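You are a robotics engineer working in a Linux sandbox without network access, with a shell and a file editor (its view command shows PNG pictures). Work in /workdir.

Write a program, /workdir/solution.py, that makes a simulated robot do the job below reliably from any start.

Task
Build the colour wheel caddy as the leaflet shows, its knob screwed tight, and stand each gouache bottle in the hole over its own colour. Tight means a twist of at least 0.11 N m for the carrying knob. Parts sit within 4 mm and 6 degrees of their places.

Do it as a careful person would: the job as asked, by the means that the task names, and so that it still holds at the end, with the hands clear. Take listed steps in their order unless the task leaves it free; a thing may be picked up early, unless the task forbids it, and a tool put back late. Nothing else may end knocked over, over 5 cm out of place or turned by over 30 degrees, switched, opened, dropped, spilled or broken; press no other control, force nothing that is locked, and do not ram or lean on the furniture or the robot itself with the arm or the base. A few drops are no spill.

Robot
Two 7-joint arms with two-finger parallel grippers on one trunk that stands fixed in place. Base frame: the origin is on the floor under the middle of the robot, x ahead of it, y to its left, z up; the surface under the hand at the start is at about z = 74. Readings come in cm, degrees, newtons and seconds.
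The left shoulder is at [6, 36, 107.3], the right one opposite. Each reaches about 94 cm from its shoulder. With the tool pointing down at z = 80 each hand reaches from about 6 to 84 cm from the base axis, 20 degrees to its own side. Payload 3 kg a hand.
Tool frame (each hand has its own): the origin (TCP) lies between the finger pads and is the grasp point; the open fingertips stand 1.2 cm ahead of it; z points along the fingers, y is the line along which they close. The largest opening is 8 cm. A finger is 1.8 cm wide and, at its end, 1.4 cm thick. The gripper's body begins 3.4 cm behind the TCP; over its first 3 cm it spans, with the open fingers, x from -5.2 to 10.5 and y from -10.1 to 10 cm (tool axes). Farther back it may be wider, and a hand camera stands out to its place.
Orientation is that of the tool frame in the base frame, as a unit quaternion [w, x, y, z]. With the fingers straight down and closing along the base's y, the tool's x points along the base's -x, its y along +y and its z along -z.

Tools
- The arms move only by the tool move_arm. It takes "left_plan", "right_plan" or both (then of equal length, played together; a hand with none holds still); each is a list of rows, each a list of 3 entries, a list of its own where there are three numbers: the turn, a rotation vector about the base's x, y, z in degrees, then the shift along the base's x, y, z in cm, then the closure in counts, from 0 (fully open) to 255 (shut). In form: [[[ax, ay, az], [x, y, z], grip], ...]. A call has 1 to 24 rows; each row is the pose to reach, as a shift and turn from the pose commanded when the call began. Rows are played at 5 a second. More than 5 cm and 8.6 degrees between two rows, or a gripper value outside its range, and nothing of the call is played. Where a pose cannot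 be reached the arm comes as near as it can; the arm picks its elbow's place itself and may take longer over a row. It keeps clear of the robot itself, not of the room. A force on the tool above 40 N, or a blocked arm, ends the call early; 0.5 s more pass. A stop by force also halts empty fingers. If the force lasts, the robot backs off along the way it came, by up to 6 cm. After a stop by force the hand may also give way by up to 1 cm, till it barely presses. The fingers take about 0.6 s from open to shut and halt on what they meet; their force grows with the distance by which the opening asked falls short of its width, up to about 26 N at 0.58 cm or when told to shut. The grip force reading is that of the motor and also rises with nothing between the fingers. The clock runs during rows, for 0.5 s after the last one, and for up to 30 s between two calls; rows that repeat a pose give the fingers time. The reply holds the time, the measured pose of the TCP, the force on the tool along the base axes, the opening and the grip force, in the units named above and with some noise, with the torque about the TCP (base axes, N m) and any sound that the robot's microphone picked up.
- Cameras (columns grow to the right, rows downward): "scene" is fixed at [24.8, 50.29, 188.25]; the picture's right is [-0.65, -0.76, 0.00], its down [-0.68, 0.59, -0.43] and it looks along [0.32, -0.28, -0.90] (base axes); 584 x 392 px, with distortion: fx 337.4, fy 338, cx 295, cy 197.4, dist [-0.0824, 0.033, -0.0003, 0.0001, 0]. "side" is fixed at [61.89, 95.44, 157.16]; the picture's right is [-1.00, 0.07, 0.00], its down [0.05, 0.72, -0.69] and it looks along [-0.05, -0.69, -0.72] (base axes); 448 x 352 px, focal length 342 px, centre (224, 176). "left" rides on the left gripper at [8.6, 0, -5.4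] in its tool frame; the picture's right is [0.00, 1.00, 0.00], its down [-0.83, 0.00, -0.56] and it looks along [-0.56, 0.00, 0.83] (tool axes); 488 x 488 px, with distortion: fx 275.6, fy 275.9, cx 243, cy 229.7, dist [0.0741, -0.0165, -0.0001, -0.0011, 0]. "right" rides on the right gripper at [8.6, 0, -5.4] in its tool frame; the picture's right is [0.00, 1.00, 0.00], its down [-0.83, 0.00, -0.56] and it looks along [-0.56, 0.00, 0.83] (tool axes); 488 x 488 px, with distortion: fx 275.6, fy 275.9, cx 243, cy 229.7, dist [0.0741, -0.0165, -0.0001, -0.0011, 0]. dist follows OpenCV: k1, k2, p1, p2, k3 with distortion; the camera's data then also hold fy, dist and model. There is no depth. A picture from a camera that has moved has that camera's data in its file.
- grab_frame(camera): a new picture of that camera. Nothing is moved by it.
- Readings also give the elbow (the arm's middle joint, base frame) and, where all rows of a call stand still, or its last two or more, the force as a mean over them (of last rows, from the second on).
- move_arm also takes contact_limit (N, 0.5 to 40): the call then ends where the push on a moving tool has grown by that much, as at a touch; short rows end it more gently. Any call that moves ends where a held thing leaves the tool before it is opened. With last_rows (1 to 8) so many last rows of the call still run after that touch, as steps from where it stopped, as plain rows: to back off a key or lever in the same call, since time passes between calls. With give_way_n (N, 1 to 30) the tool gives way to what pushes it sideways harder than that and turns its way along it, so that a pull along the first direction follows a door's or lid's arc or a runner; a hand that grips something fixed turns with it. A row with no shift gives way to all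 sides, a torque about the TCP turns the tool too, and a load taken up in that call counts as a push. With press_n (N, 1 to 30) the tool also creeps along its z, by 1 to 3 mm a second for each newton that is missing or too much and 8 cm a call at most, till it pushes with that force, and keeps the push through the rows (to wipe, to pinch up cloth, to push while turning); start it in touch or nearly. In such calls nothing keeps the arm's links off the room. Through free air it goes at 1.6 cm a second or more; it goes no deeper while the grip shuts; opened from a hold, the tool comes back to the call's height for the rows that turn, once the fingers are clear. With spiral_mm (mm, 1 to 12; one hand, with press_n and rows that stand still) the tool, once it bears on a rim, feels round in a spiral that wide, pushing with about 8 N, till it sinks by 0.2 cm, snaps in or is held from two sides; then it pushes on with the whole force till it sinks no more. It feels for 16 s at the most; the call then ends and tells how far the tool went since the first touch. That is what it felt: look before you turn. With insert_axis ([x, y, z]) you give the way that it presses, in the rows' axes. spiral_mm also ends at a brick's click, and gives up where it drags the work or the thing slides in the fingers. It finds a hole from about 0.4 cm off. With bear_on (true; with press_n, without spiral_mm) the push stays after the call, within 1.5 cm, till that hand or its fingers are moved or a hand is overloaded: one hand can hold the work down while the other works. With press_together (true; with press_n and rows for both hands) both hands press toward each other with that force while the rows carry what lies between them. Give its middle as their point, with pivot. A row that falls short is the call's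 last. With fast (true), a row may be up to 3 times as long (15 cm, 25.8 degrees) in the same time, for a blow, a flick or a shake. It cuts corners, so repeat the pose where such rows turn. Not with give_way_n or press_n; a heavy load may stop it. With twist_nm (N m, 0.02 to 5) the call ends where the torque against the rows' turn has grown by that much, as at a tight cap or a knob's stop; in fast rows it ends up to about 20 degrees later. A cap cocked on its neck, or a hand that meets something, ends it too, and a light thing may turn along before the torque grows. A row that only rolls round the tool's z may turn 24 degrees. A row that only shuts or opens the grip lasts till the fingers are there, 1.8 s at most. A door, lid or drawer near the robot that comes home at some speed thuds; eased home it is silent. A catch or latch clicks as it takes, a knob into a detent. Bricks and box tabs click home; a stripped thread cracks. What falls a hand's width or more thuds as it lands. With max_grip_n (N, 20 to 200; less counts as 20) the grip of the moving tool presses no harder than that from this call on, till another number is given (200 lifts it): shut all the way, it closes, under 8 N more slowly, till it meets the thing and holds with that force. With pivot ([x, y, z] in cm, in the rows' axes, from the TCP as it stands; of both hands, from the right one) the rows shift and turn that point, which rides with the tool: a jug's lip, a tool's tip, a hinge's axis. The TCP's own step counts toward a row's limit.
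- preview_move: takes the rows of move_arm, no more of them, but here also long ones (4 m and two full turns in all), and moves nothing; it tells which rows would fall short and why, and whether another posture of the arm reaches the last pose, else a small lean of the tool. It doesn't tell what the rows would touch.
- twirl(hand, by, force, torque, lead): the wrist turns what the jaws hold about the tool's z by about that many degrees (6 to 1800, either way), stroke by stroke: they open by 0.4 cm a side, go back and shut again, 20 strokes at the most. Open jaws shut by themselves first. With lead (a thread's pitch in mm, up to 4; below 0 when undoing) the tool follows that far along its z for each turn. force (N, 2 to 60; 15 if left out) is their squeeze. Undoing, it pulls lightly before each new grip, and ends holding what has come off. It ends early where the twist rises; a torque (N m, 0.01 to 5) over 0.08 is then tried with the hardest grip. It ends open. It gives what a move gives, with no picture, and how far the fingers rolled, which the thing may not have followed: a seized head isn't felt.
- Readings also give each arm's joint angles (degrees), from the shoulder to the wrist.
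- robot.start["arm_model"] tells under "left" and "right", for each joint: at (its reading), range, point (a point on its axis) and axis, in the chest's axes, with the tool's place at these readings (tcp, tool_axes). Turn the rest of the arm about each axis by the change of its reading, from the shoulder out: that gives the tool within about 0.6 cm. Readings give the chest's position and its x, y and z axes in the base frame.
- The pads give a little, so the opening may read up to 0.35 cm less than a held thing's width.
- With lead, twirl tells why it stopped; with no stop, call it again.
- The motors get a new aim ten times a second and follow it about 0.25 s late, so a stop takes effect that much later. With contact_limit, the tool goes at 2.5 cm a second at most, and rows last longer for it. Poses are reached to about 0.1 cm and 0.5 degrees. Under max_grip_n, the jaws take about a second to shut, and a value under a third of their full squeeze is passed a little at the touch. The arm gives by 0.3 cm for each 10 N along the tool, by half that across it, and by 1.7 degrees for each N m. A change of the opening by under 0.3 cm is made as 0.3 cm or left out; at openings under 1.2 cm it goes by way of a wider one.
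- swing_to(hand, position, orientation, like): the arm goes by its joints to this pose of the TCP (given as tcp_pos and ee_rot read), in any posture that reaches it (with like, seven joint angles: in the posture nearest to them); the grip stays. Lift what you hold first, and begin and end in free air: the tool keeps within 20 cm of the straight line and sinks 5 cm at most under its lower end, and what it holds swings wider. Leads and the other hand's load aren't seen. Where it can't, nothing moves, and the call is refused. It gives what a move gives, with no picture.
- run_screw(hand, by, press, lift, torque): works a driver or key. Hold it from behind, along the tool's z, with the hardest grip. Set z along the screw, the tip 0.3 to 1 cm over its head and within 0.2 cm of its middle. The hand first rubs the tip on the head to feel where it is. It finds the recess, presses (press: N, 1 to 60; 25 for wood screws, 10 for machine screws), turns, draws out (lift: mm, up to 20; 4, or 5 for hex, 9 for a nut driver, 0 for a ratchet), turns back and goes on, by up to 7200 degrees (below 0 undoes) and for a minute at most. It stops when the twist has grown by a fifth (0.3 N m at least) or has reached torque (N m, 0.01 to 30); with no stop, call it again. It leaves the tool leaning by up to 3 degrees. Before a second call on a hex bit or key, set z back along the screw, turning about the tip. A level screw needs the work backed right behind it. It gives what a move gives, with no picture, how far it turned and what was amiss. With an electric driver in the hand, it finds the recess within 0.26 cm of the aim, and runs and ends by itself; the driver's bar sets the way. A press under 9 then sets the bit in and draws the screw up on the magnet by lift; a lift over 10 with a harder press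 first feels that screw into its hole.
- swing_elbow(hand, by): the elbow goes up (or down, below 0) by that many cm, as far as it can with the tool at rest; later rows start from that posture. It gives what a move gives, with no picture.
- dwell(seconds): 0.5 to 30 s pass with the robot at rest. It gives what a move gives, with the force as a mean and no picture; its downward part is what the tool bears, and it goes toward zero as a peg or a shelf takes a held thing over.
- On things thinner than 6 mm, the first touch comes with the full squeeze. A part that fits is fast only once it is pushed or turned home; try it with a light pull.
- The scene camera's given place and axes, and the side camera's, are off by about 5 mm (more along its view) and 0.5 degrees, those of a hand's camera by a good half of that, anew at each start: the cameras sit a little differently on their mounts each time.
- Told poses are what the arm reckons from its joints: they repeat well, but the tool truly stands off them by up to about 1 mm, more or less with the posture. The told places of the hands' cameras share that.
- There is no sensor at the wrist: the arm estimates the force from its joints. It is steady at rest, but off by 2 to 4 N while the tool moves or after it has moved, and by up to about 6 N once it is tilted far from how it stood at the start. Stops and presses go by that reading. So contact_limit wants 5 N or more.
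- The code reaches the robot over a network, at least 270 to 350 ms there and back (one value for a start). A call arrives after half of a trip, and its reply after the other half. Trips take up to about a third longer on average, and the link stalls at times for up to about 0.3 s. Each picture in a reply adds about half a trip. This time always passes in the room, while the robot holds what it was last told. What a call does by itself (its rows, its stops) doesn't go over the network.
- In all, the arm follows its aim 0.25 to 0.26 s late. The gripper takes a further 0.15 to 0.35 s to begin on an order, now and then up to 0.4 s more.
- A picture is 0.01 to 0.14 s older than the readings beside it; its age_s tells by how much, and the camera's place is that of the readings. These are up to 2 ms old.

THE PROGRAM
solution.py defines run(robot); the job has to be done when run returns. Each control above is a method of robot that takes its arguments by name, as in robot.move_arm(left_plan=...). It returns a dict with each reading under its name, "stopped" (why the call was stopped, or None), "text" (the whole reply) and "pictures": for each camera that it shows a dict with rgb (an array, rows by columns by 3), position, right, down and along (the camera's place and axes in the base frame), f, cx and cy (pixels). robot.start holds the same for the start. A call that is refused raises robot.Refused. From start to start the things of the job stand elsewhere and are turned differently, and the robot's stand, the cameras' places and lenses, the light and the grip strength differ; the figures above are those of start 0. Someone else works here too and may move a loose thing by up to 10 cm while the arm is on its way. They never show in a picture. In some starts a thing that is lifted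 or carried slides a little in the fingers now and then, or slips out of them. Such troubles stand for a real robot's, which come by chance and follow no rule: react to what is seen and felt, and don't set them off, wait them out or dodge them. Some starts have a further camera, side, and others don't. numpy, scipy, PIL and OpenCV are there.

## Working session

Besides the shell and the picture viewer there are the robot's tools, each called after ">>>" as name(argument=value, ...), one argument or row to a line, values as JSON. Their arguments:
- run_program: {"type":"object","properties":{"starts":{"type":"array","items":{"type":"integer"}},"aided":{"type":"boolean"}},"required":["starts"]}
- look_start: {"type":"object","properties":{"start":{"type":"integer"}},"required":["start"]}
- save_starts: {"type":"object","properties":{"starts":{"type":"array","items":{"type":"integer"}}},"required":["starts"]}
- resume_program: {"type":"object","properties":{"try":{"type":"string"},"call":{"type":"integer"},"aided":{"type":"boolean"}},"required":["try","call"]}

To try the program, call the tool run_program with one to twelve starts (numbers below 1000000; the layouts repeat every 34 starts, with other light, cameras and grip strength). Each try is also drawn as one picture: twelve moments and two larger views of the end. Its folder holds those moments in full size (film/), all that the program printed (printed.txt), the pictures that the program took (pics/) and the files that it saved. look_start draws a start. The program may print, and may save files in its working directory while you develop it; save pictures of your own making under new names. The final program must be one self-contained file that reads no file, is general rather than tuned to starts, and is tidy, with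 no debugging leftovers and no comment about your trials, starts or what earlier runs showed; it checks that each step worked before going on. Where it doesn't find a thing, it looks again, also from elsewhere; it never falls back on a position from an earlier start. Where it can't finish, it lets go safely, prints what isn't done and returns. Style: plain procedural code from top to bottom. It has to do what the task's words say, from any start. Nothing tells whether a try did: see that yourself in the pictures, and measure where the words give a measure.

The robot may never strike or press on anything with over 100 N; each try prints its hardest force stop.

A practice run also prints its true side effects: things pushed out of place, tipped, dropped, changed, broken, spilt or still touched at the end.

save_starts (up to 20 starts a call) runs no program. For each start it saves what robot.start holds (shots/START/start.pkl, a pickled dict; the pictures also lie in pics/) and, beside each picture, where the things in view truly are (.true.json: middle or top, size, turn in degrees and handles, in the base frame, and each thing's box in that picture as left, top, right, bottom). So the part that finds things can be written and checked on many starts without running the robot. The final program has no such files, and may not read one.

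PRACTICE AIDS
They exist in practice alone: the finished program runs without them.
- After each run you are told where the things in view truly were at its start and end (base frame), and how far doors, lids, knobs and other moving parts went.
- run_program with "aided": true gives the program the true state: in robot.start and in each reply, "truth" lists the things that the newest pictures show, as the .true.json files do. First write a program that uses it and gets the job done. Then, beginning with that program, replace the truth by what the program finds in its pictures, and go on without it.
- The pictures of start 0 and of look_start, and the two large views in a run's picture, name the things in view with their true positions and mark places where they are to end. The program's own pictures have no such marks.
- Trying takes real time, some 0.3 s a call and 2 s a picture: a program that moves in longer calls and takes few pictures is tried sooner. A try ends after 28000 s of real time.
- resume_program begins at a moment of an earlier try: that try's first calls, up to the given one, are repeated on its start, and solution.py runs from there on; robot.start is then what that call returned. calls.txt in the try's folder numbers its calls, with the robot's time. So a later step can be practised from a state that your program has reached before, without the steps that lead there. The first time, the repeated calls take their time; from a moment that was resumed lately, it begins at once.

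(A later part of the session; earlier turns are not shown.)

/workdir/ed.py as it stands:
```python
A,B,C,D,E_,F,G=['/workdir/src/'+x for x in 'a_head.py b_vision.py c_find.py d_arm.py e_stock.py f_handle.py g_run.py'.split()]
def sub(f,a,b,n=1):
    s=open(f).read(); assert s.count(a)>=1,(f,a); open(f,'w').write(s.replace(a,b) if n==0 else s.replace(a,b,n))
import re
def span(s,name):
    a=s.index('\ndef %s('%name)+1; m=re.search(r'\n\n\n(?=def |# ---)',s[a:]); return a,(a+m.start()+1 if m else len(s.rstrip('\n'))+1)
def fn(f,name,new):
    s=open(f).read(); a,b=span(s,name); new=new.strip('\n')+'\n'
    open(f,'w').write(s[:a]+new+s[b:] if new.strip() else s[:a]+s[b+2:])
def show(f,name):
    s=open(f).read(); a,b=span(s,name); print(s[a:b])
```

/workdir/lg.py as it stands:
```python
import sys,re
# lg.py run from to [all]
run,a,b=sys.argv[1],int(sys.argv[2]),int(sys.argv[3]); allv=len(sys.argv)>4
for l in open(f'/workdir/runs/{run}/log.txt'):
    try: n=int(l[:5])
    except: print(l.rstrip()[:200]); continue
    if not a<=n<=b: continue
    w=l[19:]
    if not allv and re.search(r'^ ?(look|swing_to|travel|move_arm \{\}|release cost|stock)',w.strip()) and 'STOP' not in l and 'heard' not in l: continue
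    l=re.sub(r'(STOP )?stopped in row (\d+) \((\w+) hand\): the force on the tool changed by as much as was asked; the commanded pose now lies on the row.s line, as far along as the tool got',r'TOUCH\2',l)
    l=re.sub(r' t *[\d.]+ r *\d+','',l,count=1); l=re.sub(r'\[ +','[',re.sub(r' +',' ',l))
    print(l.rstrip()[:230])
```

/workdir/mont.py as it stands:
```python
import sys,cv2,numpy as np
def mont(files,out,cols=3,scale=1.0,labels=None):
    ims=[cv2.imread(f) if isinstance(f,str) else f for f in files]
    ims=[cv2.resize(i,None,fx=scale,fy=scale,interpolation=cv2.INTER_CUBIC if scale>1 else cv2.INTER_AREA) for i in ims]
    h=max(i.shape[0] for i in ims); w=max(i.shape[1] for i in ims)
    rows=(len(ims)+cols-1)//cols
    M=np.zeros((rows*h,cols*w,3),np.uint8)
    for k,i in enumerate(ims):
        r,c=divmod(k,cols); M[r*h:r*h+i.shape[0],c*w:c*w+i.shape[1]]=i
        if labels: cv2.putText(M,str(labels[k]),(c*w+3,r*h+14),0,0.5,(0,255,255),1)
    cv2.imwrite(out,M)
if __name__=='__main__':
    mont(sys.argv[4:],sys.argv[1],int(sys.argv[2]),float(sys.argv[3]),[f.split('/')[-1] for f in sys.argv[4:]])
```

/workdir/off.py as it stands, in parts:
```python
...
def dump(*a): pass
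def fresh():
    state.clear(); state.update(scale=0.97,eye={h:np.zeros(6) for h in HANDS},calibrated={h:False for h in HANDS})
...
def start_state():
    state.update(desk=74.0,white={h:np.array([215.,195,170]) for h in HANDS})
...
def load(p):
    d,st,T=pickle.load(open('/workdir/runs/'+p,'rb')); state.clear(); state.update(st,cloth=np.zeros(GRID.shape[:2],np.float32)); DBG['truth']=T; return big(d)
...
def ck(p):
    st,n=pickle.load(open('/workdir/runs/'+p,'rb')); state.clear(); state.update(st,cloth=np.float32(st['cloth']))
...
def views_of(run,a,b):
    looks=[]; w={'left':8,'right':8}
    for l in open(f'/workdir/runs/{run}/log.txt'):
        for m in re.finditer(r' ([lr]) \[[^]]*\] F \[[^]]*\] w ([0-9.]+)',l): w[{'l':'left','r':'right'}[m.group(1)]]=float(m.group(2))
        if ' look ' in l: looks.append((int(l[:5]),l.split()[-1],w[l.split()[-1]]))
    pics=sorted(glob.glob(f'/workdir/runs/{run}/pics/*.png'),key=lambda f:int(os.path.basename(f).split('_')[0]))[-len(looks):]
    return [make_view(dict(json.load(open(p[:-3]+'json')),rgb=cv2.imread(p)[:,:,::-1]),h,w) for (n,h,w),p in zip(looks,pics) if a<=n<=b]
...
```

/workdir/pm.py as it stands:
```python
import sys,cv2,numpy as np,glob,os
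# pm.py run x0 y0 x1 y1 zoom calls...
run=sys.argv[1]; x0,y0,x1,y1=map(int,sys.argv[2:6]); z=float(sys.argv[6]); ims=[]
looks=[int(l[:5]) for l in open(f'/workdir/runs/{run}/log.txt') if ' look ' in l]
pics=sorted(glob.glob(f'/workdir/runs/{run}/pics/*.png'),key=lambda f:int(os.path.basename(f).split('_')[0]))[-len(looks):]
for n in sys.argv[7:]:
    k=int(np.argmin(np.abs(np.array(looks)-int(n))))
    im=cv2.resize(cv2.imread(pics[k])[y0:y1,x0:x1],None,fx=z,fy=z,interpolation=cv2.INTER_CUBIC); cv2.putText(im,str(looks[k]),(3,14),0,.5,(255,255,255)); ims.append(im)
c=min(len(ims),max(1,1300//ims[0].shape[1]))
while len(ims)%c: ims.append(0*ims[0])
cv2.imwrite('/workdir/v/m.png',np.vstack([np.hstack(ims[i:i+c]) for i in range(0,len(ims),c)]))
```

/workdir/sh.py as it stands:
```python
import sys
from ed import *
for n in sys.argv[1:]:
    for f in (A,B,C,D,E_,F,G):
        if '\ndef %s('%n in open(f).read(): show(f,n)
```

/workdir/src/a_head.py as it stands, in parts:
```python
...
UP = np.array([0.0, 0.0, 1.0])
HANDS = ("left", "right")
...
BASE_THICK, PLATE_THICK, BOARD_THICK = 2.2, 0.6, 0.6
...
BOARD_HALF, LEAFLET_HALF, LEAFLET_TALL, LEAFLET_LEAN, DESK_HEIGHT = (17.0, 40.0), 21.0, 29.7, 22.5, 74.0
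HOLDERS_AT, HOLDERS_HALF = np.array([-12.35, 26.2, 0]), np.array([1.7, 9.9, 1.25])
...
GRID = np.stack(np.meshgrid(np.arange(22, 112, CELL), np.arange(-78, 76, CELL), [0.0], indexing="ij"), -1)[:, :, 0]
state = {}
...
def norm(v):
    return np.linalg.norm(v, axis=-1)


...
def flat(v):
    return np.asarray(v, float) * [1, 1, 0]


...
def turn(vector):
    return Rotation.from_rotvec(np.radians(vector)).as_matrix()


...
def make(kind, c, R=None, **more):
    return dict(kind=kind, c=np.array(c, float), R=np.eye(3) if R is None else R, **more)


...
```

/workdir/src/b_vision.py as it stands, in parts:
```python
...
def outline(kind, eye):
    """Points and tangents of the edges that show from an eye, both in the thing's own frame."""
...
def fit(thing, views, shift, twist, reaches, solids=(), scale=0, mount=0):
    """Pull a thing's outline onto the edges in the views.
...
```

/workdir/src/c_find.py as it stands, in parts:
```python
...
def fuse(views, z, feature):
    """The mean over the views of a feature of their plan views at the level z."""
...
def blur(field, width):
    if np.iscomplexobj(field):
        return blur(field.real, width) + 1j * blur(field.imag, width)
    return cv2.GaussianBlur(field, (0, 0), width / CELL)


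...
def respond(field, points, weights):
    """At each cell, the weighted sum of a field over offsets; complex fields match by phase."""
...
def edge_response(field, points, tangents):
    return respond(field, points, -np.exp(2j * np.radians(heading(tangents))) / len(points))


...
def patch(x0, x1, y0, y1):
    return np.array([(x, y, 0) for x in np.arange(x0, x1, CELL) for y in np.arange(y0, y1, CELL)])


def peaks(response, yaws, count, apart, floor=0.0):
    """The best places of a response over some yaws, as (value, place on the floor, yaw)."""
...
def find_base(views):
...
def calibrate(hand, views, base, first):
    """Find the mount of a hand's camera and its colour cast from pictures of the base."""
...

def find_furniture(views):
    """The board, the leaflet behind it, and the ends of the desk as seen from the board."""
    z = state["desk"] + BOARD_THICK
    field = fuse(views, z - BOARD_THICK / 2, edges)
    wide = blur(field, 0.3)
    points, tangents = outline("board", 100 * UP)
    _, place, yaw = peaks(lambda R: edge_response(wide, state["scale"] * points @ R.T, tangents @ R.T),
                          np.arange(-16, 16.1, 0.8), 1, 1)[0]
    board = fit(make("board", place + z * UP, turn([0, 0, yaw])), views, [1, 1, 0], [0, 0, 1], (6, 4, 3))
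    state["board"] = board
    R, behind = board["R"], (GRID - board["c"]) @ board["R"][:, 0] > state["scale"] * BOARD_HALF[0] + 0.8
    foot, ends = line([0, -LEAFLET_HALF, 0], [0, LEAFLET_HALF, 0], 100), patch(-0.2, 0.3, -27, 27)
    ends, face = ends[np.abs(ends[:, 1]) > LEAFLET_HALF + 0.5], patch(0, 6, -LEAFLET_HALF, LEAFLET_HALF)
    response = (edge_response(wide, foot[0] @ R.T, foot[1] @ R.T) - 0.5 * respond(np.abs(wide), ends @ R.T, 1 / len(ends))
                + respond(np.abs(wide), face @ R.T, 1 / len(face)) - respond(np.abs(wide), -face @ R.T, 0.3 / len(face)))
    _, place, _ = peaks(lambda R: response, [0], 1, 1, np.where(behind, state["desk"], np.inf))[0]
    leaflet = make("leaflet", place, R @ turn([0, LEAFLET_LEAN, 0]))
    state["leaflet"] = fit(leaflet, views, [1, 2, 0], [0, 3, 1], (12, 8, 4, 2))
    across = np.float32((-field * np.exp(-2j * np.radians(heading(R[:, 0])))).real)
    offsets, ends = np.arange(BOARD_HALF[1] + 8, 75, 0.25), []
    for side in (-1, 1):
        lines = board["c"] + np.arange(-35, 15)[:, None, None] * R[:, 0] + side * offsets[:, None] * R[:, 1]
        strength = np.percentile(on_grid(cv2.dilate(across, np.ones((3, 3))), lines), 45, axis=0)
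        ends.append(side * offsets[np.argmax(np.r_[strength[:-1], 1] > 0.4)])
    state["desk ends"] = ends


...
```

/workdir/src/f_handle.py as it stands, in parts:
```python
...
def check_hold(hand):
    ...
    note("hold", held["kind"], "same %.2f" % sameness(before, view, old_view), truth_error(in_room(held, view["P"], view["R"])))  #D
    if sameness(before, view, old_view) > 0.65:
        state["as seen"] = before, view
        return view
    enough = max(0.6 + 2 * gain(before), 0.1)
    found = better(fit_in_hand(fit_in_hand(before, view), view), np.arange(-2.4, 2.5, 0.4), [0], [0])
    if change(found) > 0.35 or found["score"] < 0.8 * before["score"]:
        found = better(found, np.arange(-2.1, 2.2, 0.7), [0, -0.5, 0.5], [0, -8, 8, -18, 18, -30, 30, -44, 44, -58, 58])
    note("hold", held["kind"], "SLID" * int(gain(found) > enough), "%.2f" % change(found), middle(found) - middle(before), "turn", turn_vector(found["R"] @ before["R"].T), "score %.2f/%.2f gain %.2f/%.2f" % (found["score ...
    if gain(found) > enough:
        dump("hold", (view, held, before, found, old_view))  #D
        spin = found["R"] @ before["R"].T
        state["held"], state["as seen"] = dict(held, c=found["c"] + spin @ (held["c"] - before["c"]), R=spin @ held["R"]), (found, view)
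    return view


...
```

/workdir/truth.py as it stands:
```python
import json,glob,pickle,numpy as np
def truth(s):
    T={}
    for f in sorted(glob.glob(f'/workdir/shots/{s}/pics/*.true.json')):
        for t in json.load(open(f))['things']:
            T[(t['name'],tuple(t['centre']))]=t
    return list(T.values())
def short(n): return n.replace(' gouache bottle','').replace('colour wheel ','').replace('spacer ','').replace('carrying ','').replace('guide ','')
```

View /workdir/v/m.png

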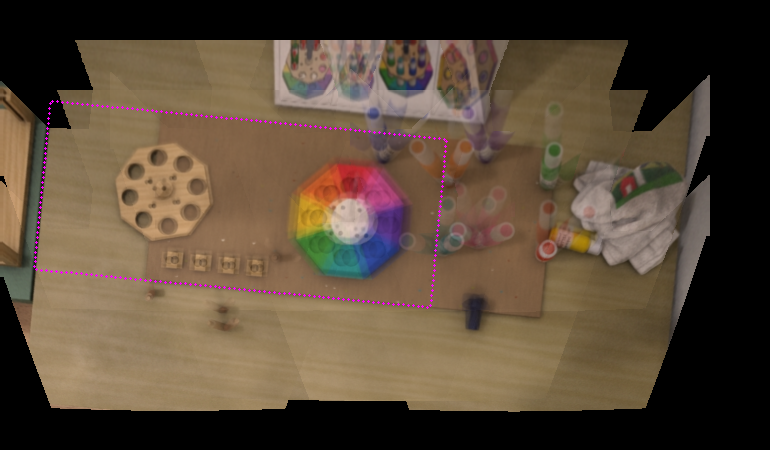

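```bash
cd /workdir && python3 sh.py respond edge_response patch peaks line calibrate find_base | grep -v '^$'; grep -n -A4 '"board"' src/b_vision.py
```

```text
def respond(field, points, weights):
    """At each cell, the weighted sum of a field over offsets; complex fields match by phase."""
    cells = np.round(points[:, :2] / CELL).astype(int)
    half = np.abs(cells).max()
    kernel = np.zeros((2 * half + 1, 2 * half + 1), np.complex64)
    np.add.at(kernel, tuple((cells + half).T), weights)
    parts = [(field.real, kernel.real)] + [(field.imag, kernel.imag)] * np.iscomplexobj(field)
    return sum(cv2.filter2D(np.float32(f), -1, np.float32(k), borderType=cv2.BORDER_CONSTANT) for f, k in parts)
def edge_response(field, points, tangents):
    return respond(field, points, -np.exp(2j * np.radians(heading(tangents))) / len(points))
def patch(x0, x1, y0, y1):
    return np.array([(x, y, 0) for x in np.arange(x0, x1, CELL) for y in np.arange(y0, y1, CELL)])
def peaks(response, yaws, count, apart, floor=0.0):
    """The best places of a response over some yaws, as (value, place on the floor, yaw)."""
    best, best_yaw = np.full(GRID.shape[:2], -9.0), np.zeros(GRID.shape[:2])
    for yaw in yaws:
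        value = response(turn([0, 0, yaw]))
        best_yaw[value > best] = yaw
        best = np.maximum(best, value)
    floor = np.broadcast_to(floor, best.shape)
    best, found = np.where(np.isfinite(floor), best, -9.0), []
    while len(found) < count and best.max() > -9:
        i, j = np.unravel_index(best.argmax(), best.shape)
        found.append((best[i, j], GRID[i, j] + floor[i, j] * UP, best_yaw[i, j]))
        cv2.circle(best, (int(j), int(i)), int(apart / CELL), -9.0, -1)
    return found
def line(a, b, count):
    a, b = np.asarray(a, float), np.asarray(b, float)
    return a + ((np.arange(count) + 0.5) / count)[:, None] * (b - a), np.tile(unit(b - a), (count, 1))
def calibrate(hand, views, base, first):
    """Find the mount of a hand's camera and its colour cast from pictures of the base."""
    base = fit(base, views, 2, [0, 0, 5], (10, 6, 4, 2, 1.5, 1.5), scale=0.05 * first, mount=[0.5] * 3 + [0.6] * 3)
    state["calibrated"][hand] = True
    disc = seen_colours(views, point_on(base, polar(2, np.arange(16) * 22.5)))
    state["white"][hand] = np.percentile(np.concatenate([rgb for _, rgb in disc]), 65, axis=0)
    return base
def find_base(views):
    def wheel_phase(image, view):
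        hue, saturation, _ = hue_of(image, view["hand"])
        sector = np.interp(hue, [*HUE.values(), HUE["red"] + 360], np.arange(9), left=0)
        return (ramp(saturation, 0.25, 0.5) * np.exp(2j * np.pi * sector / 8)).astype(np.complex64)
    z = state["desk"] + BOARD_THICK + BASE_THICK
    field, ring = fuse(views, z, wheel_phase), patch(-10, 10, -10, 10)
    ring = ring[(norm(ring) > 4.5) & (norm(ring) < 10)]
    phase = np.exp(1j * np.radians(heading(ring))) / len(ring)
    _, place, yaw = peaks(lambda R: respond(field, ring @ R.T, phase), np.arange(0, 360, 9), 1, 1)[0]
    views = nearest_views(views, place + z * UP, 6)
    if not views:
        return None
    seeds = [make("base", place + z * UP, turn([0, 0, yaw + more])) for more in (-12, 0, 12)]
    base = best_fit(seeds, views, 2, [0, 0, 10], (14, 10, 6, 4, 3))
    spots = [seen_colours(views, point_on(base, polar(9.4, 45 * k + np.array([-10.0, 0, 10])))) for k in range(8)]
    match = [np.mean([mean_likeness(spots[(k + n) % 8], paint) for k, paint in enumerate(HUE)]) for n in range(8)]
    return dict(base, R=turn([0, 0, 45 * np.argmax(match)]) @ base["R"]) if max(match) > 0.5 else None
93:    elif kind == "board":
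94-        corners = np.array([[1, 1, 0], [-1, 1, 0], [-1, -1, 0], [1, -1, 0], [1, 1, 0]]) * [*BOARD_HALF, 0]
95-        parts = [line(a, b, int(norm(b - a))) for a, b in zip(corners, corners[1:])]
96-    elif kind == "leaflet":
97-        corners = np.array([[0, 1, 1], [0, 1, 0], [0, -1, 0], [0, -1, 1]]) * [0, LEAFLET_HALF, LEAFLET_TALL]
```

```bash
cd /workdir && cat > t.py <<'E'
from off import *
runs=[d[5:] for d in sorted(glob.glob('runs/02[678]_*'))]
out={}
for r in runs:
    fresh(); start_state(); V=views_of(r,0,42)
    cs=sorted(glob.glob('runs/'+r+'/c_*.pkl'))
    if cs: ck(cs[0][5:]); tb=state['board']['c']
    else:
        b=find_base(V[:8])
        for h in HANDS: b=calibrate(h,[v for v in V if v['hand']==h],b,h=='left')
        state['desk']=b['c'][2]-2.2*state['scale']-.6; tb=np.array([68.9,5.8,0]); state['base']=b
    out[r]=(fuse(V[:8],state['desk']+.3,edges),state['scale'],tb,state['base']['c'])
pickle.dump(out,open('board.pkl','wb'))
E
python3 t.py; cat > t2.py <<'E'
from off import *
D=pickle.load(open('board.pkl','rb'))
for r,(field,s,tb,bc) in D.items():
    state['scale']=s; wide=blur(field,.3)
    points,tangents=outline('board',100*UP)
    beyond=np.concatenate([points+k*tangents for k in (-8,8)]); bt=np.concatenate([tangents]*2)
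    k=(np.abs(beyond[:,:2])>np.add(BOARD_HALF,1)).any(1); beyond,bt=beyond[k],bt[k]
    hold=HOLDERS_AT+patch(-1.7,1.7,-9.9,9.9)
    res=[]
    for wb,wh in ((0,0),(.5,0),(.5,.5)):
        f=lambda R: edge_response(wide,s*points@R.T,tangents@R.T)-wb*edge_response(wide,s*beyond@R.T,bt@R.T)+respond(np.abs(wide),s*hold@R.T,wh/len(hold))
        P=peaks(f,np.arange(-8,8.1,.8),2,4)
        good=[p[0] for p in P if norm(flat(p[1]-tb))<2]+[-1]; bad=[p[0] for p in P if norm(flat(p[1]-tb))>=2]
        res.append('%.2f/%.2f'%(good[0],bad[0]))
    print(r[9:],*res,end=' | ')
E
python3 t2.py
```

```text
10 0.37/0.33 0.36/0.27 0.53/0.39 | 12 0.34/0.26 0.34/0.24 0.51/0.39 | 19 0.46/0.34 0.46/0.32 0.63/0.49 | 20 0.38/0.29 0.39/0.27 0.56/0.43 | 28 0.39/0.32 0.40/0.31 0.58/0.41 | 33 0.37/0.33 0.37/0.29 0.54/0.43 | 5 0.55/0.38 0.55/0.37 0.73/0.54 | 6 0.31/0.28 0.31/0.25 0.48/0.37 | 8 0.51/0.36 0.51/0.35 0.68/0.50 | 9 0.39/0.30 0.39/0.27 0.56/0.42 | 13 0.51/0.42 0.50/0.38 0.68/0.55 | 14 0.46/0.37 0.47/0.36 0.65/0.46 | 15 0.31/0.31 0.33/0.25 0.51/0.36 | 17 0.51/0.40 0.50/0.34 0.67/0.50 | 18 0.32/0.28 0.33/0.24 0.50/0.38 | 21 0.55/0.40 0.54/0.34 0.73/0.52 | 22 0.53/0.42 0.54/0.36 0.73/0.52 | 23 0.37/0.34 0.37/0.27 0.53/0.43 | 42 0.37/0.31 0.37/0.27 0.54/0.42 | 44 0.48/0.40 0.47/0.33 0.67/0.51 | 62 0.45/0.36 0.46/0.34 0.63/0.44 | 67 0.29/0.29 0.29/0.23 0.46/0.37 | 102 0.54/0.40 0.53/0.39 0.75/0.59 | 111 0.31/0.27 0.31/0.24 0.49/0.37 | 113 0.45/0.42 0.45/0.36 0.63/0.48 | 121 0.46/0.33 0.44/0.32 0.63/0.50 | 128 0.61/0.40 0.61/0.39 0.78/0.54 | 24 0.47/0.34 0.46/0.28 0.63/0.44 | 25 0.44/0.37 0.44/0.32 0.62/0.50 | 27 0.59/0.46 0.61/0.46 0.79/0.64 | 29 0.25/0.29 0.25/0.25 0.41/0.34 | 30 0.43/0.36 0.43/0.35 0.59/0.40 | 31 0.37/0.33 0.39/0.28 0.56/0.44 | 32 0.51/0.39 0.52/0.32 0.67/0.46 | 
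```

```bash
cd /workdir && cat > e.py <<'E'
from ed import *
s=open(C).read()
a=s.index('def find_furniture(views):'); b=s.index('    R, behind = board["R"]')
s=s[:a]+'''def find_board(views, field):
    """The board shows by four edges that end at its corners, and by the row of holders on it."""
    points, tangents = outline("board", 100 * UP)
    beyond, along = np.r_[points - 8 * tangents, points + 8 * tangents], np.r_[tangents, tangents]
    outside, scale = (np.abs(beyond[:, :2]) > np.add(BOARD_HALF, 1)).any(1), state["scale"]
    holders = HOLDERS_AT + patch(-HOLDERS_HALF[0], HOLDERS_HALF[0], -HOLDERS_HALF[1], HOLDERS_HALF[1])

    def response(R):
        return (edge_response(field, scale * points @ R.T, tangents @ R.T)
                - 0.6 * edge_response(field, scale * beyond[outside] @ R.T, along[outside] @ R.T)
                + 0.6 * respond(np.abs(field), scale * holders @ R.T, 1 / len(holders)))

    floor = np.where(norm(flat(GRID - state["base"]["c"])) < 30, state["desk"] + BOARD_THICK, np.inf)
    _, place, yaw = peaks(response, np.arange(-16, 16.1, 0.8), 1, 1, floor)[0]
    return fit(make("board", place, turn([0, 0, yaw])), views, [1, 1, 0], [0, 0, 1], (6, 4, 3))


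def find_furniture(views):
    """The board, the leaflet behind it, and the ends of the desk as seen from the board."""
    field = fuse(views, state["desk"] + BOARD_THICK / 2, edges)
    wide = blur(field, 0.3)
    board = state["board"] = find_board(views, wide)
'''+s[b:]
open(C,'w').write(s)
E
python3 e.py; python3 lg.py 028_start31 228 310 all | grep -v "travel\|look\|swing_to\|stock bottle\|follow bottle\|stock knob\|stock plate" | cut -c1-190 | head -70
```

```text
 228 follow plate None [75.35 39.3 76.09] moved [0.02 0. -0.01] tilt 0.0 score 0.93 TRUE[guide e[0.05 -0.1 -0.02] tilt 0.0/0]
 229 move_arm {'contact_limit': 9} l [75.4, 39.34, 77.35] F [1.2, -0.3, 3.6] w 4.73
 230 at grip [-0. -0. 0.01] 0.89 TRUE[guide e[0.05 -0.1 -0. ] tilt 0.0/0] tcp err [0.05 0.04 0.04]
 231 move_arm {} l [75.39, 39.33, 77.36] F [1.08, -0.55, 3.98] w 3.06
 233 move_arm {} l [75.34, 39.3, 79.25] F [1.3, -0.8, -2.0] w 3.06
 234 move_arm {} l [75.37, 39.33, 83.21] F [0.0, -0.3, -1.5] w 3.06
 235 hold plate same 0.72 TRUE[guide e[0.02 -0.05 0.02] tilt 0.3/0]
 235 release cost 0.07
 236 move_arm {} l [75.32, 39.33, 90.27] F [0.8, -1.0, -0.7] w 3.06
 238 hold plate same 0.77 TRUE[guide e[-0.05 -0.19 -0.02] tilt 0.4/0]
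 238 base [0.06 -0.02 0. ] 0.52 score 0.32 42 TRUE[colour e[-0.03 0.62 -0.14] tilt 0.0/0]
 238 MISHAP the caddy is not where it was at call 238
 238 CHECKPOINT ['pillar 1']
 238 release cost 0.11
 240 move_arm {} l [75.4, 39.33, 82.54] F [1.0, -0.2, -0.4] w 3.06
 241 hold plate same 0.76 TRUE[guide e[0.04 -0.09 -0.01] tilt 0.4/0]
 242 move_arm {'contact_limit': 7} l [75.46, 39.21, 80.36] F [0.2, -0.1, 1.2] w 3.06
 243 hold plate same 0.92 TRUE[guide e[0.1 -0.07 -0.03] tilt 0.2/0]
 244 move_arm {'contact_limit': 7} l [75.44, 39.3, 78.13] F [-0.5, -0.2, 0.1] w 3.06
 245 move_arm {'contact_limit': 6} l [75.43, 39.28, 77.38] F [-0.5, 0.1, 1.8] w 3.06 TOUCH11
 246 move_arm {'contact_limit': 6} l [75.43, 39.29, 77.38] F [-0.3, 0.4, 1.6] w 3.06 TOUCH4
 246 touch down [-0.01 -0.01 -0.05]
 247 move_arm {} l [75.44, 39.29, 77.38] F [-0.14, 0.2, 1.38] w 4.08
 248 move_arm {} l [75.43, 39.32, 79.85] F [-0.3, -1.5, -2.2] w 4.08
 249 move_arm {} l [75.41, 39.31, 84.36] F [-0.7, -1.0, -1.1] w 4.08
 250 follow plate None [75.32 39.31 76.1 ] moved [-0.03 0.01 -0.01] tilt 0.0 score 0.96 TRUE[guide e[0.02 -0.09 -0.01] tilt 0.0/0]
 251 move_arm {} l [75.41, 39.32, 84.34] F [-0.68, -1.05, -1.4] w 7.96
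 252 move_arm {} l [75.42, 39.29, 89.47] F [0.6, -0.4, -1.3] w 7.96
 266 base [0.05 -0.68 -0.01] -1.18 score 0.88 757 TRUE[colour e[-0.03 -0.03 -0.15] tilt 0.0/0]
 266 seated? pillar 2 [-0.03 -0.13 -0. ] tilt 0.4 score 0.26 156 TRUE[spacer e[2.89 -0.66 1.16] tilt 0.4/90]
 266 NOT SEATED pillar 2
 266 seated? pillar 4 [0.05 -0.05 0.89] tilt 2.1 score 0.34 174 TRUE[spacer e[1.47 -0.68 2.05] tilt 2.1/90]
 266 NOT SEATED pillar 4
 266 seated? pillar 3 [0.03 0.01 -0. ] tilt 0.4 score 0.18 156 TRUE[spacer e[-3.2 -0.07 1.16] tilt 0.4/90]
 266 NOT SEATED pillar 3
 266 seated? pillar 1 [-0.03 0.03 -0. ] tilt 0.4 score 0.30 154 TRUE[spacer e[-2.06 3.15 1.16] tilt 0.4/90]
 266 NOT SEATED pillar 1
 266 follow plate None [75.37 39.31 76.05] moved [0.05 0. -0.05] tilt 0.1 score 0.91 TRUE[guide e[0.07 -0.08 -0.06] tilt 0.1/0]
 266 seated? pillar 1 [-0.03 0.03 0.01] tilt 0.5 score 0.30 177 TRUE[spacer e[-2.06 3.14 1.17] tilt 0.5/90]
 266 seated? pillar 2 [-0.03 -0.13 -0. ] tilt 0.4 score 0.26 156 TRUE[spacer e[2.89 -0.66 1.16] tilt 0.4/90]
 266 seated? pillar 3 [0.03 0.01 -0. ] tilt 0.4 score 0.18 156 TRUE[spacer e[-3.2 -0.07 1.16] tilt 0.4/90]
 266 seated? pillar 4 [-0.02 0.05 1.52] tilt 1.1 score 0.30 222 TRUE[spacer e[1.4 -0.58 2.68] tilt 1.1/90]
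 266 pillar scores [(([75., 1.]), 91, (0.83)), (([62., 6.]), 90, (0.81)), (([72., 2.]), 91, (0.76)), (([68., 1.]), 90, (0.76)), (([68., 4.]), 0, (0.37)), (([71., 6.]), 90, (0.37)), (([87., 4
 266 stock pillar None 0 [75.37 1.1 78.36] tilt 91 score 0.83 TRUE[spacer e[-0.03 -0.1 -0.04] tilt 91.1/90]
 266 stock pillar None 0 [62.42 6.08 78.32] tilt 90 score 0.81 TRUE[spacer e[0.02 -0.02 -0.08] tilt 89.6/90]
 266 stock pillar None 0 [72. 1.84 78.38] tilt 91 score 0.76 TRUE[spacer e[0. -0.06 -0.02] tilt 90.5/90]
 266 stock pillar None 0 [68. 0.92 78.34] tilt 90 score 0.76 TRUE[spacer e[-0. -0.08 -0.06] tilt 89.6/90]
 266 CHECKPOINT []
 272 follow pillar None [75.36 1.11 78.36] moved [-0.01 0. -0.01] tilt 90.4 score 0.82 TRUE[spacer e[-0.04 -0.09 -0.04] tilt 90.4/90]
 272 follow pillar None [71.98 1.83 78.39] moved [-0.03 -0. 0.01] tilt 90.2 score 0.76 TRUE[spacer e[-0.02 -0.07 -0.01] tilt 90.2/90]
 272 follow pillar None [67.98 0.93 78.39] moved [-0.02 0.01 0.05] tilt 89.9 score 0.75 TRUE[spacer e[-0.02 -0.07 -0.01] tilt 89.9/90]
 272 PLAN pillar None [75.36 1.11 78.36] tilt 90 left ((4.1, -90, (0.5674431324109408), 2.0), (0)) cost 13.6 None [41.27 4. 75.57] 90.0
 274 move_arm {} l [75.78, -0.06, 87.49] F [0.9, -0.2, -0.4] w 7.96
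 275 follow pillar None [75.37 1.07 78.28] moved [0.01 -0.03 -0.07] tilt 89.2 score 0.85 TRUE[spacer e[-0.03 -0.13 -0.12] tilt 89.2/90]
 275 follow pillar None [71.97 1.8 78.29] moved [-0.01 -0.04 -0.1 ] tilt 89.9 score 0.85 TRUE[spacer e[-0.03 -0.1 -0.11] tilt 89.9/90]
 275 follow pillar None [67.97 0.89 78.31] moved [-0.01 -0.03 -0.08] tilt 90.1 score 0.80 TRUE[spacer e[-0.03 -0.11 -0.09] tilt 90.1/90]
 276 move_arm {} l [75.88, -0.13, 81.34] F [0.5, 0.3, 1.7] w 3.54
 277 follow pillar None [75.36 1.1 78.34] moved [-0.01 0.02 0.05] tilt 89.5 score 0.84 TRUE[spacer e[-0.04 -0.1 -0.06] tilt 89.5/90]
 278 move_arm {'contact_limit': 9} l [75.83, -0.2, 79.69] F [0.3, 0.8, 1.4] w 3.54 STOP stopped in row 7 (left hand): the force on the tool passed its limit at 40 N (the readings are from af
 279 move_arm {} l [75.81, -0.08, 81.29] F [0.8, 0.1, 0.2] w 3.54 {'stops so far': '1, the hardest at 40 N'}
 279 MISHAP the fingers met something by the pillar (stopped in row 7 (left hand): the force on the tool passed its limit at 40 N (the readings are from after the stop); the commanded pose i
 279 CHECKPOINT []
 280 move_arm {} l [75.84, -0.09, 81.37] F [0.56, 0.37, 0.26] w 7.99 {'stops so far': '1, the hardest at 40 N'}
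 281 move_arm {} l [75.84, -0.09, 89.32] F [1.6, 0.5, 0.5] w 7.99 {'stops so far': '1, the hardest at 40 N'}
 295 base [-0.01 -0.02 0. ] 0.01 score 0.94 787 TRUE[colour e[-0.04 -0.05 -0.15] tilt 0.0/0]
 295 follow pillar None [75.37 1.09 78.39] moved [0.01 -0. 0.05] tilt 90.1 score 0.87 TRUE[spacer e[-0.03 -0.11 -0.01] tilt 90.1/90]
 295 follow pillar None [62.43 6.06 78.39] moved [0.01 -0.02 0.07] tilt 90.2 score 0.80 TRUE[spacer e[0.03 -0.04 -0.01] tilt 90.2/90]
 295 follow pillar None [72.12 2.11 78.41] moved [0.15 0.31 0.12] tilt 89.7 score 0.81 TRUE[spacer e[0.02 -0.09 0.01] tilt 89.7/90]
 295 follow pillar None [68.01 0.92 78.42] moved [0.05 0.02 0.11] tilt 90.0 score 0.74 TRUE[spacer e[0.01 -0.08 0.02] tilt 90.0/90]
 295 seated? pillar 1 [0.09 -0.07 -0.15] tilt 1.8 score 0.26 357 TRUE[spacer e[-2.04 2.73 1.02] tilt 1.8/90]
```

```bash
cd /workdir && python3 lg.py 028_start31 214 238 all | grep -v "look\|hold\|follow" | cut -c1-170 | grep -v "^ 2\(29\|3[0-4]\)"; python3 pm.py 028_start31 0 0 488 488 0.66 223 226 235 238
```

```text
 215 move_arm {} l [69.98, 5.87, 93.24] F [1.7, -0.7, -2.1] w 2.38
 216 base [0.01 -0.01 -0.01] -0.06 score 0.95 434 TRUE[colour e[0. -0.05 -0.13] tilt 0.0/0]
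 216 seated? pillar 1 [0.02 0.02 -0. ] tilt 0.5 score 0.80 104 TRUE[spacer e[-0.02 -0.13 -0.12] tilt 0.5/0]
 216 CHECKPOINT ['pillar 1']
 217 move_arm {} l [69.99, 5.86, 93.27] F [1.46, -0.74, -2.11] w 7.96
 217 travel left [67.15 3.65 98.44] level 13.5 detour 0 room 2.8 q [28. 30. 0. 89. 0. 61. -152.]
 218 swing_to {'hand': 'left'} l [67.16, 3.7, 98.45] F [1.3, 0.1, -0.9] w 7.96
 219 travel left [67.38 3.51 98.44] level 13.5 detour 0 room 2.8 q [28. 30. 0. 89. 0. 61. -32.]
 220 swing_to {'hand': 'left'} l [67.42, 3.5, 98.48] F [1.1, 0.6, -0.2] w 7.96
 221 travel left [67.38 3.78 98.44] level 13.5 detour 0 room 2.8 q [28. 30. 0. 89. 0. 61. 88.]
 222 swing_to {'hand': 'left'} l [67.4, 3.76, 98.42] F [1.1, -0.3, 1.1] w 7.96
 223 base [0.01 -0. -0.02] -0.06 score 0.94 721 TRUE[colour e[0.02 -0.05 -0.15] tilt 0.0/0]
 223 seated? pillar 2 [0.01 0.03 -0.01] tilt 0.4 score 0.78 156 TRUE[spacer e[0.02 -0.07 -0.14] tilt 0.4/0]
 223 seated? pillar 4 [0.03 -0.02 -0. ] tilt 0.4 score 0.86 152 TRUE[spacer e[-0.05 -0.13 -0.13] tilt 0.4/0]
 223 seated? pillar 3 [0. -0. -0.02] tilt 0.8 score 0.81 155 TRUE[spacer e[-0.04 -0.06 -0.15] tilt 0.8/0]
 223 seated? pillar 1 [0.02 0.03 0. ] tilt 0.6 score 0.79 152 TRUE[spacer e[-0. -0.12 -0.13] tilt 0.6/0]
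 223 CHECKPOINT ['pillar 1']
 223 PLAN plate None [75.37 39.31 76.08] tilt 0 left ((1.25, 0, 0, 1.6), (0)) cost 1.0 plate [67.32 3.65 82.11] 0.0
 223 travel left [75.37 39.31 85.84] level 13.5 detour 0 room 2.8 q [-3. 37. -0. 92. -0. 51. -2.]
 224 swing_to {'hand': 'left'} l [75.38, 39.29, 89.44] F [-0.3, -1.2, -0.4] w 7.96
 225 move_arm {} l [75.37, 39.35, 85.83] F [1.4, -0.4, 0.1] w 7.96
 227 move_arm {} l [75.29, 39.25, 79.92] F [2.1, 0.2, 0.8] w 4.76
 235 release cost 0.07
 235 travel left [67.31 3.55 90.75] level 13.5 detour 0 room 2.8 q [28. 35. 0. 92. -0. 53. -67.]
 236 move_arm {} l [75.32, 39.33, 90.27] F [0.8, -1.0, -0.7] w 3.06
 237 swing_to {'hand': 'left'} l [67.33, 3.55, 90.8] F [0.7, 0.4, -0.6] w 3.06
 238 base [0.06 -0.02 0. ] 0.52 score 0.32 42 TRUE[colour e[-0.03 0.62 -0.14] tilt 0.0/0]
 238 MISHAP the caddy is not where it was at call 238
 238 CHECKPOINT ['pillar 1']
 238 release cost 0.11
 238 travel left [75.44 39.3 82.43] level 13.5 detour 0 room 2.8 q [-3. 36. -0. 92. -0. 52. -2.]
```

View /workdir/v/m.png

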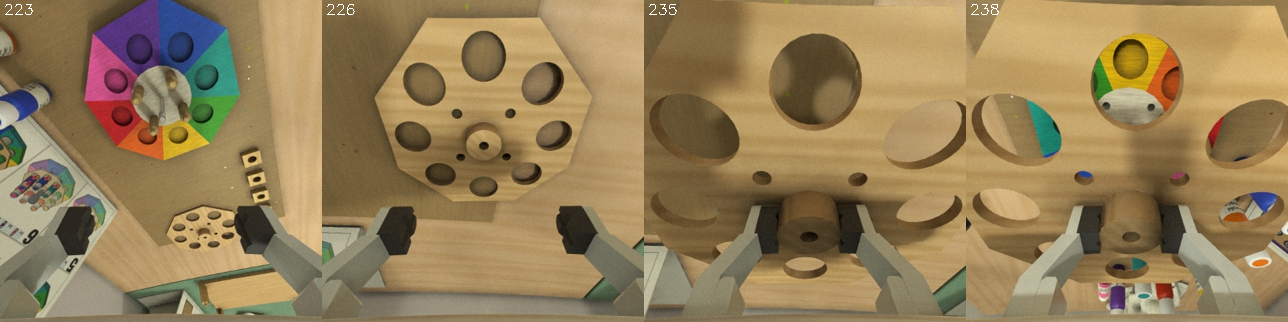

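```bash
cd /workdir && wc -l src/* && cat src/g_run.py
```

```text
   170 src/a_head.py
   183 src/b_vision.py
   413 src/c_find.py
   290 src/d_arm.py
   277 src/e_stock.py
   613 src/f_handle.py
   176 src/g_run.py
  2122 total


# ---------------------------------------------------------------- the job

def inspect(thing):
    """Look closely at a thing that lies or is in doubt; false if it is not there."""
    views = look_at(middle(thing), 3, height=22)
    dump("inspect", (views, thing))  #D
    if views and not (follow(thing, views) and (thing["kind"] != "pillar" or thing["score"] > 0.45)):
        if thing["kind"] == "pillar":
            state["no pillar"].append(middle(thing))
        forget(thing)
        take_stock(views)
        return False
    for other in state["loose"]:
        if other is not thing and norm(middle(other) - middle(thing)) < 12 and len(in_sight(other, views)) > 1:
            follow(other, views)
    if thing["kind"] == "bottle":
        beside = on_grid(state["cloth"], point_on(thing, 7 * UP) + polar(3.5, np.arange(8) * 45.0)).max() > state["desk"] + 1
        thing["covered"] = beside or mean_likeness(side_colours(thing, views, others(thing), 5.5, 7), thing["paint"]) < 0.6
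    thing["inspected"] = True
    return True


def blockers(thing, planner):
    """The fewest loose things that have to go before a planner finds a plan for a thing."""
    near = sorted((t for t in state["loose"] if t is not thing and t["kind"] != "plate" and norm(middle(t) - middle(thing)) < 32),
                  key=lambda t: -norm(middle(t) - middle(thing)))
    if not planner(thing, near):
        return []
    for other in list(near):
        fewer = [t for t in near if t is not other]
        if fewer and planner(thing, fewer):
            near = fewer
    return near


def cut_off():
    """The bottles that the filled caddy would make much harder to reach."""
    def ease(thing, things):
        return min(hold_costs(hand, levelled(thing), holds_on(thing), things, 8).min() for hand in HANDS)

    filled = [state["base"]] + [seat(slot) for slot in SLOTS]
    near = [t for t in loose("bottle") if not t.get("moves") and norm(t["c"] - state["base"]["c"]) < 35]
    return [t for t in near if ease(t, filled) > ease(t, caddy()) + 2.5]


def choices(*groups):
    """Things with a planner to try on each: the wanted ones, those in their way, rolling, and last the awkward grips."""
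    for wanted in groups:
        easy = [(thing, partial(plan_for, slots=slots, limit=AWKWARD)) for thing, slots in wanted]
        yield from easy
        for thing, planner in easy:
            for other in blockers(thing, planner):
                yield other, partial(plan_for, limit=AWKWARD)
        yield from ((thing, rolling_plan) for thing, _ in wanted if thing.get("rolls", 0) < 2)
        for thing, slots in wanted:
            for planner in (partial(plan_for, slots=slots), rolling_plan):
                yield thing, planner
                for other in blockers(thing, planner):
                    yield other, plan_for
                    yield from ((t, plan_for) for t in blockers(other, plan_for))
                    yield other, rolling_plan


def advance(slots):
    """Make one move, or take one look, that brings one of the slots nearer to being filled."""
    kind = kind_of(slots[0])
    wanted = [(t, [slot for slot in slots if t.get("paint", slot) == slot]) for t in loose(kind)]
    wanted = sorted(((t, own) for t, own in wanted if own), key=lambda pair: (
        len(pair[0].get("tried", ())) // 2, norm(flat(middle(pair[0]) - state["base"]["c"])) > BASE_APOTHEM, not pair[0].get("moves"),
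        is_upright(pair[0]) == (kind == "pillar"), pair[0]["score"] < 0.6))
    for thing, planner in choices([(t, []) for t in cut_off()] if kind == "knob" else [], wanted):
        if not thing.get("inspected") and (not is_upright(thing) or thing["score"] < 0.6) and not inspect(thing):
            return
        plan = planner(thing)
        if plan:
            return carry_out(thing, plan) if "goal" in plan else roll_aside(thing, plan)
    for thing in loose(kind) * (kind == "pillar"):
        state["no pillar"].append(middle(thing))
        forget(thing)
    if not lacking(kind):
        raise RuntimeError(f"there is no way to bring the {kind} to its place")
    search()


def carry_out(thing, plan):
    hand, goal = plan["hand"], plan["goal"]
    note("PLAN", thing["kind"], thing.get("paint"), middle(thing), "tilt %.0f" % tilt(thing), hand, plan["hold"], "cost %.1f" % plan["cost"], goal.get("slot"), goal["c"], tilt(goal).round())  #D
    state["doubt"] = middle(thing)
    take(thing, plan)
    state["doubt"] = None
    lift(hand)
    check_hold(hand)
    if "slot" in goal:
        put_in(hand, goal["slot"])
    else:
        set_down(hand, goal)


def recover():
    """After a mishap: free the hand, then see anew how the caddy and the things around the mishap are."""
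    hand = max(HANDS, key=lambda h: norm(pose(h)[0] - park_place(h)))
    if is_held(hand):
        put_aside(hand)
    place = pose(hand)[0] if state["doubt"] is None else state["doubt"]
    state["held"], state["doubt"] = None, None
    views = look_at(flat(place) + state["desk"] * UP, 4, height=31)
    views += check_caddy()
    take_stock(views, dropped=True)
    dump("recover", views)  #D


def build():
    """Work through the leaflet's steps, going back to any part that turns out not to sit."""
    mishaps, troubled, checked = 0, False, 0
    for _ in range(90):
        if checkpoint(state["built"][-1:]):  #D
            return  #D
        done = next((k for k, step in enumerate(STEPS) if not set(step) <= set(state["built"])), len(STEPS))
        try:
            if troubled:
                recover()
                troubled = False
            elif done > 2 and not state["tight"]:
                tighten()
            elif done in (0, 3, 4) and state["carries"] < 4 and norm(easier_place() - state["base"]["c"]) > 1.5:
                carry_caddy(easier_place())
            elif done == len(STEPS) and norm(state.get("caddy home", state["base"]["c"]) - state["base"]["c"]) > 3.2:
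                carry_caddy(state["caddy home"])
            elif done in (1, len(STEPS)) and checked != done:
                check_caddy()
                checked = done
            elif done == len(STEPS):
                return
            else:
                checked = min(checked, done)
                advance([slot for slot in STEPS[done] if slot not in state["built"]])
        except (RuntimeError, state["robot"].Refused) as mishap:
            note("MISHAP", mishap, "at call", DBG["n"], loud=1)  #D
            print("Mishap:", mishap)  #F
            mishaps, troubled = mishaps + 1, True
        if mishaps > MISHAP_LIMIT or state["surveys"] > 8:
            return


def finish():
    """Let go of anything that is still held, and take both hands clear."""
    for hand in sorted(HANDS, key=lambda h: -norm(pose(h)[0] - park_place(h))):
        try:
            if is_held(hand) and state["held"]["hand"] == hand:
                lower_and_let_go(hand)
            park(hand)
        except (RuntimeError, state["robot"].Refused) as mishap:
            print("Mishap:", mishap)


def run(robot):
    state.update(robot=robot, reading=robot.start, held=None, base=None, doubt=None, loose=[], built=[], tight=False, surveys=0, carries=0,
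                 desk=DESK_HEIGHT, scale=0.97, cloth=np.zeros(GRID.shape[:2], np.float32),
                 eye={h: np.zeros(6) for h in HANDS}, calibrated={h: False for h in HANDS}, grip={h: 0 for h in HANDS},
                 white={h: np.array([215.0, 195, 170]) for h in HANDS})
    state["no pillar"] = []
    if resume(robot):  #D
        return build(), finish(), report()  #D
    state.update(arms=robot.start["arm_model"], chest=np.array(robot.start["chest position"]))
    try:
        set_up()
        build()
    except (RuntimeError, robot.Refused) as mishap:
        print("Mishap:", mishap)
    finish()
    missing = [slot for slot in SLOTS if slot not in state["built"]]
    missing += ["the knob's tightening"] * (not state["tight"])
    print("Not done: " + ", ".join(missing) if missing else "The caddy is built and filled.")
    report()  #D
```

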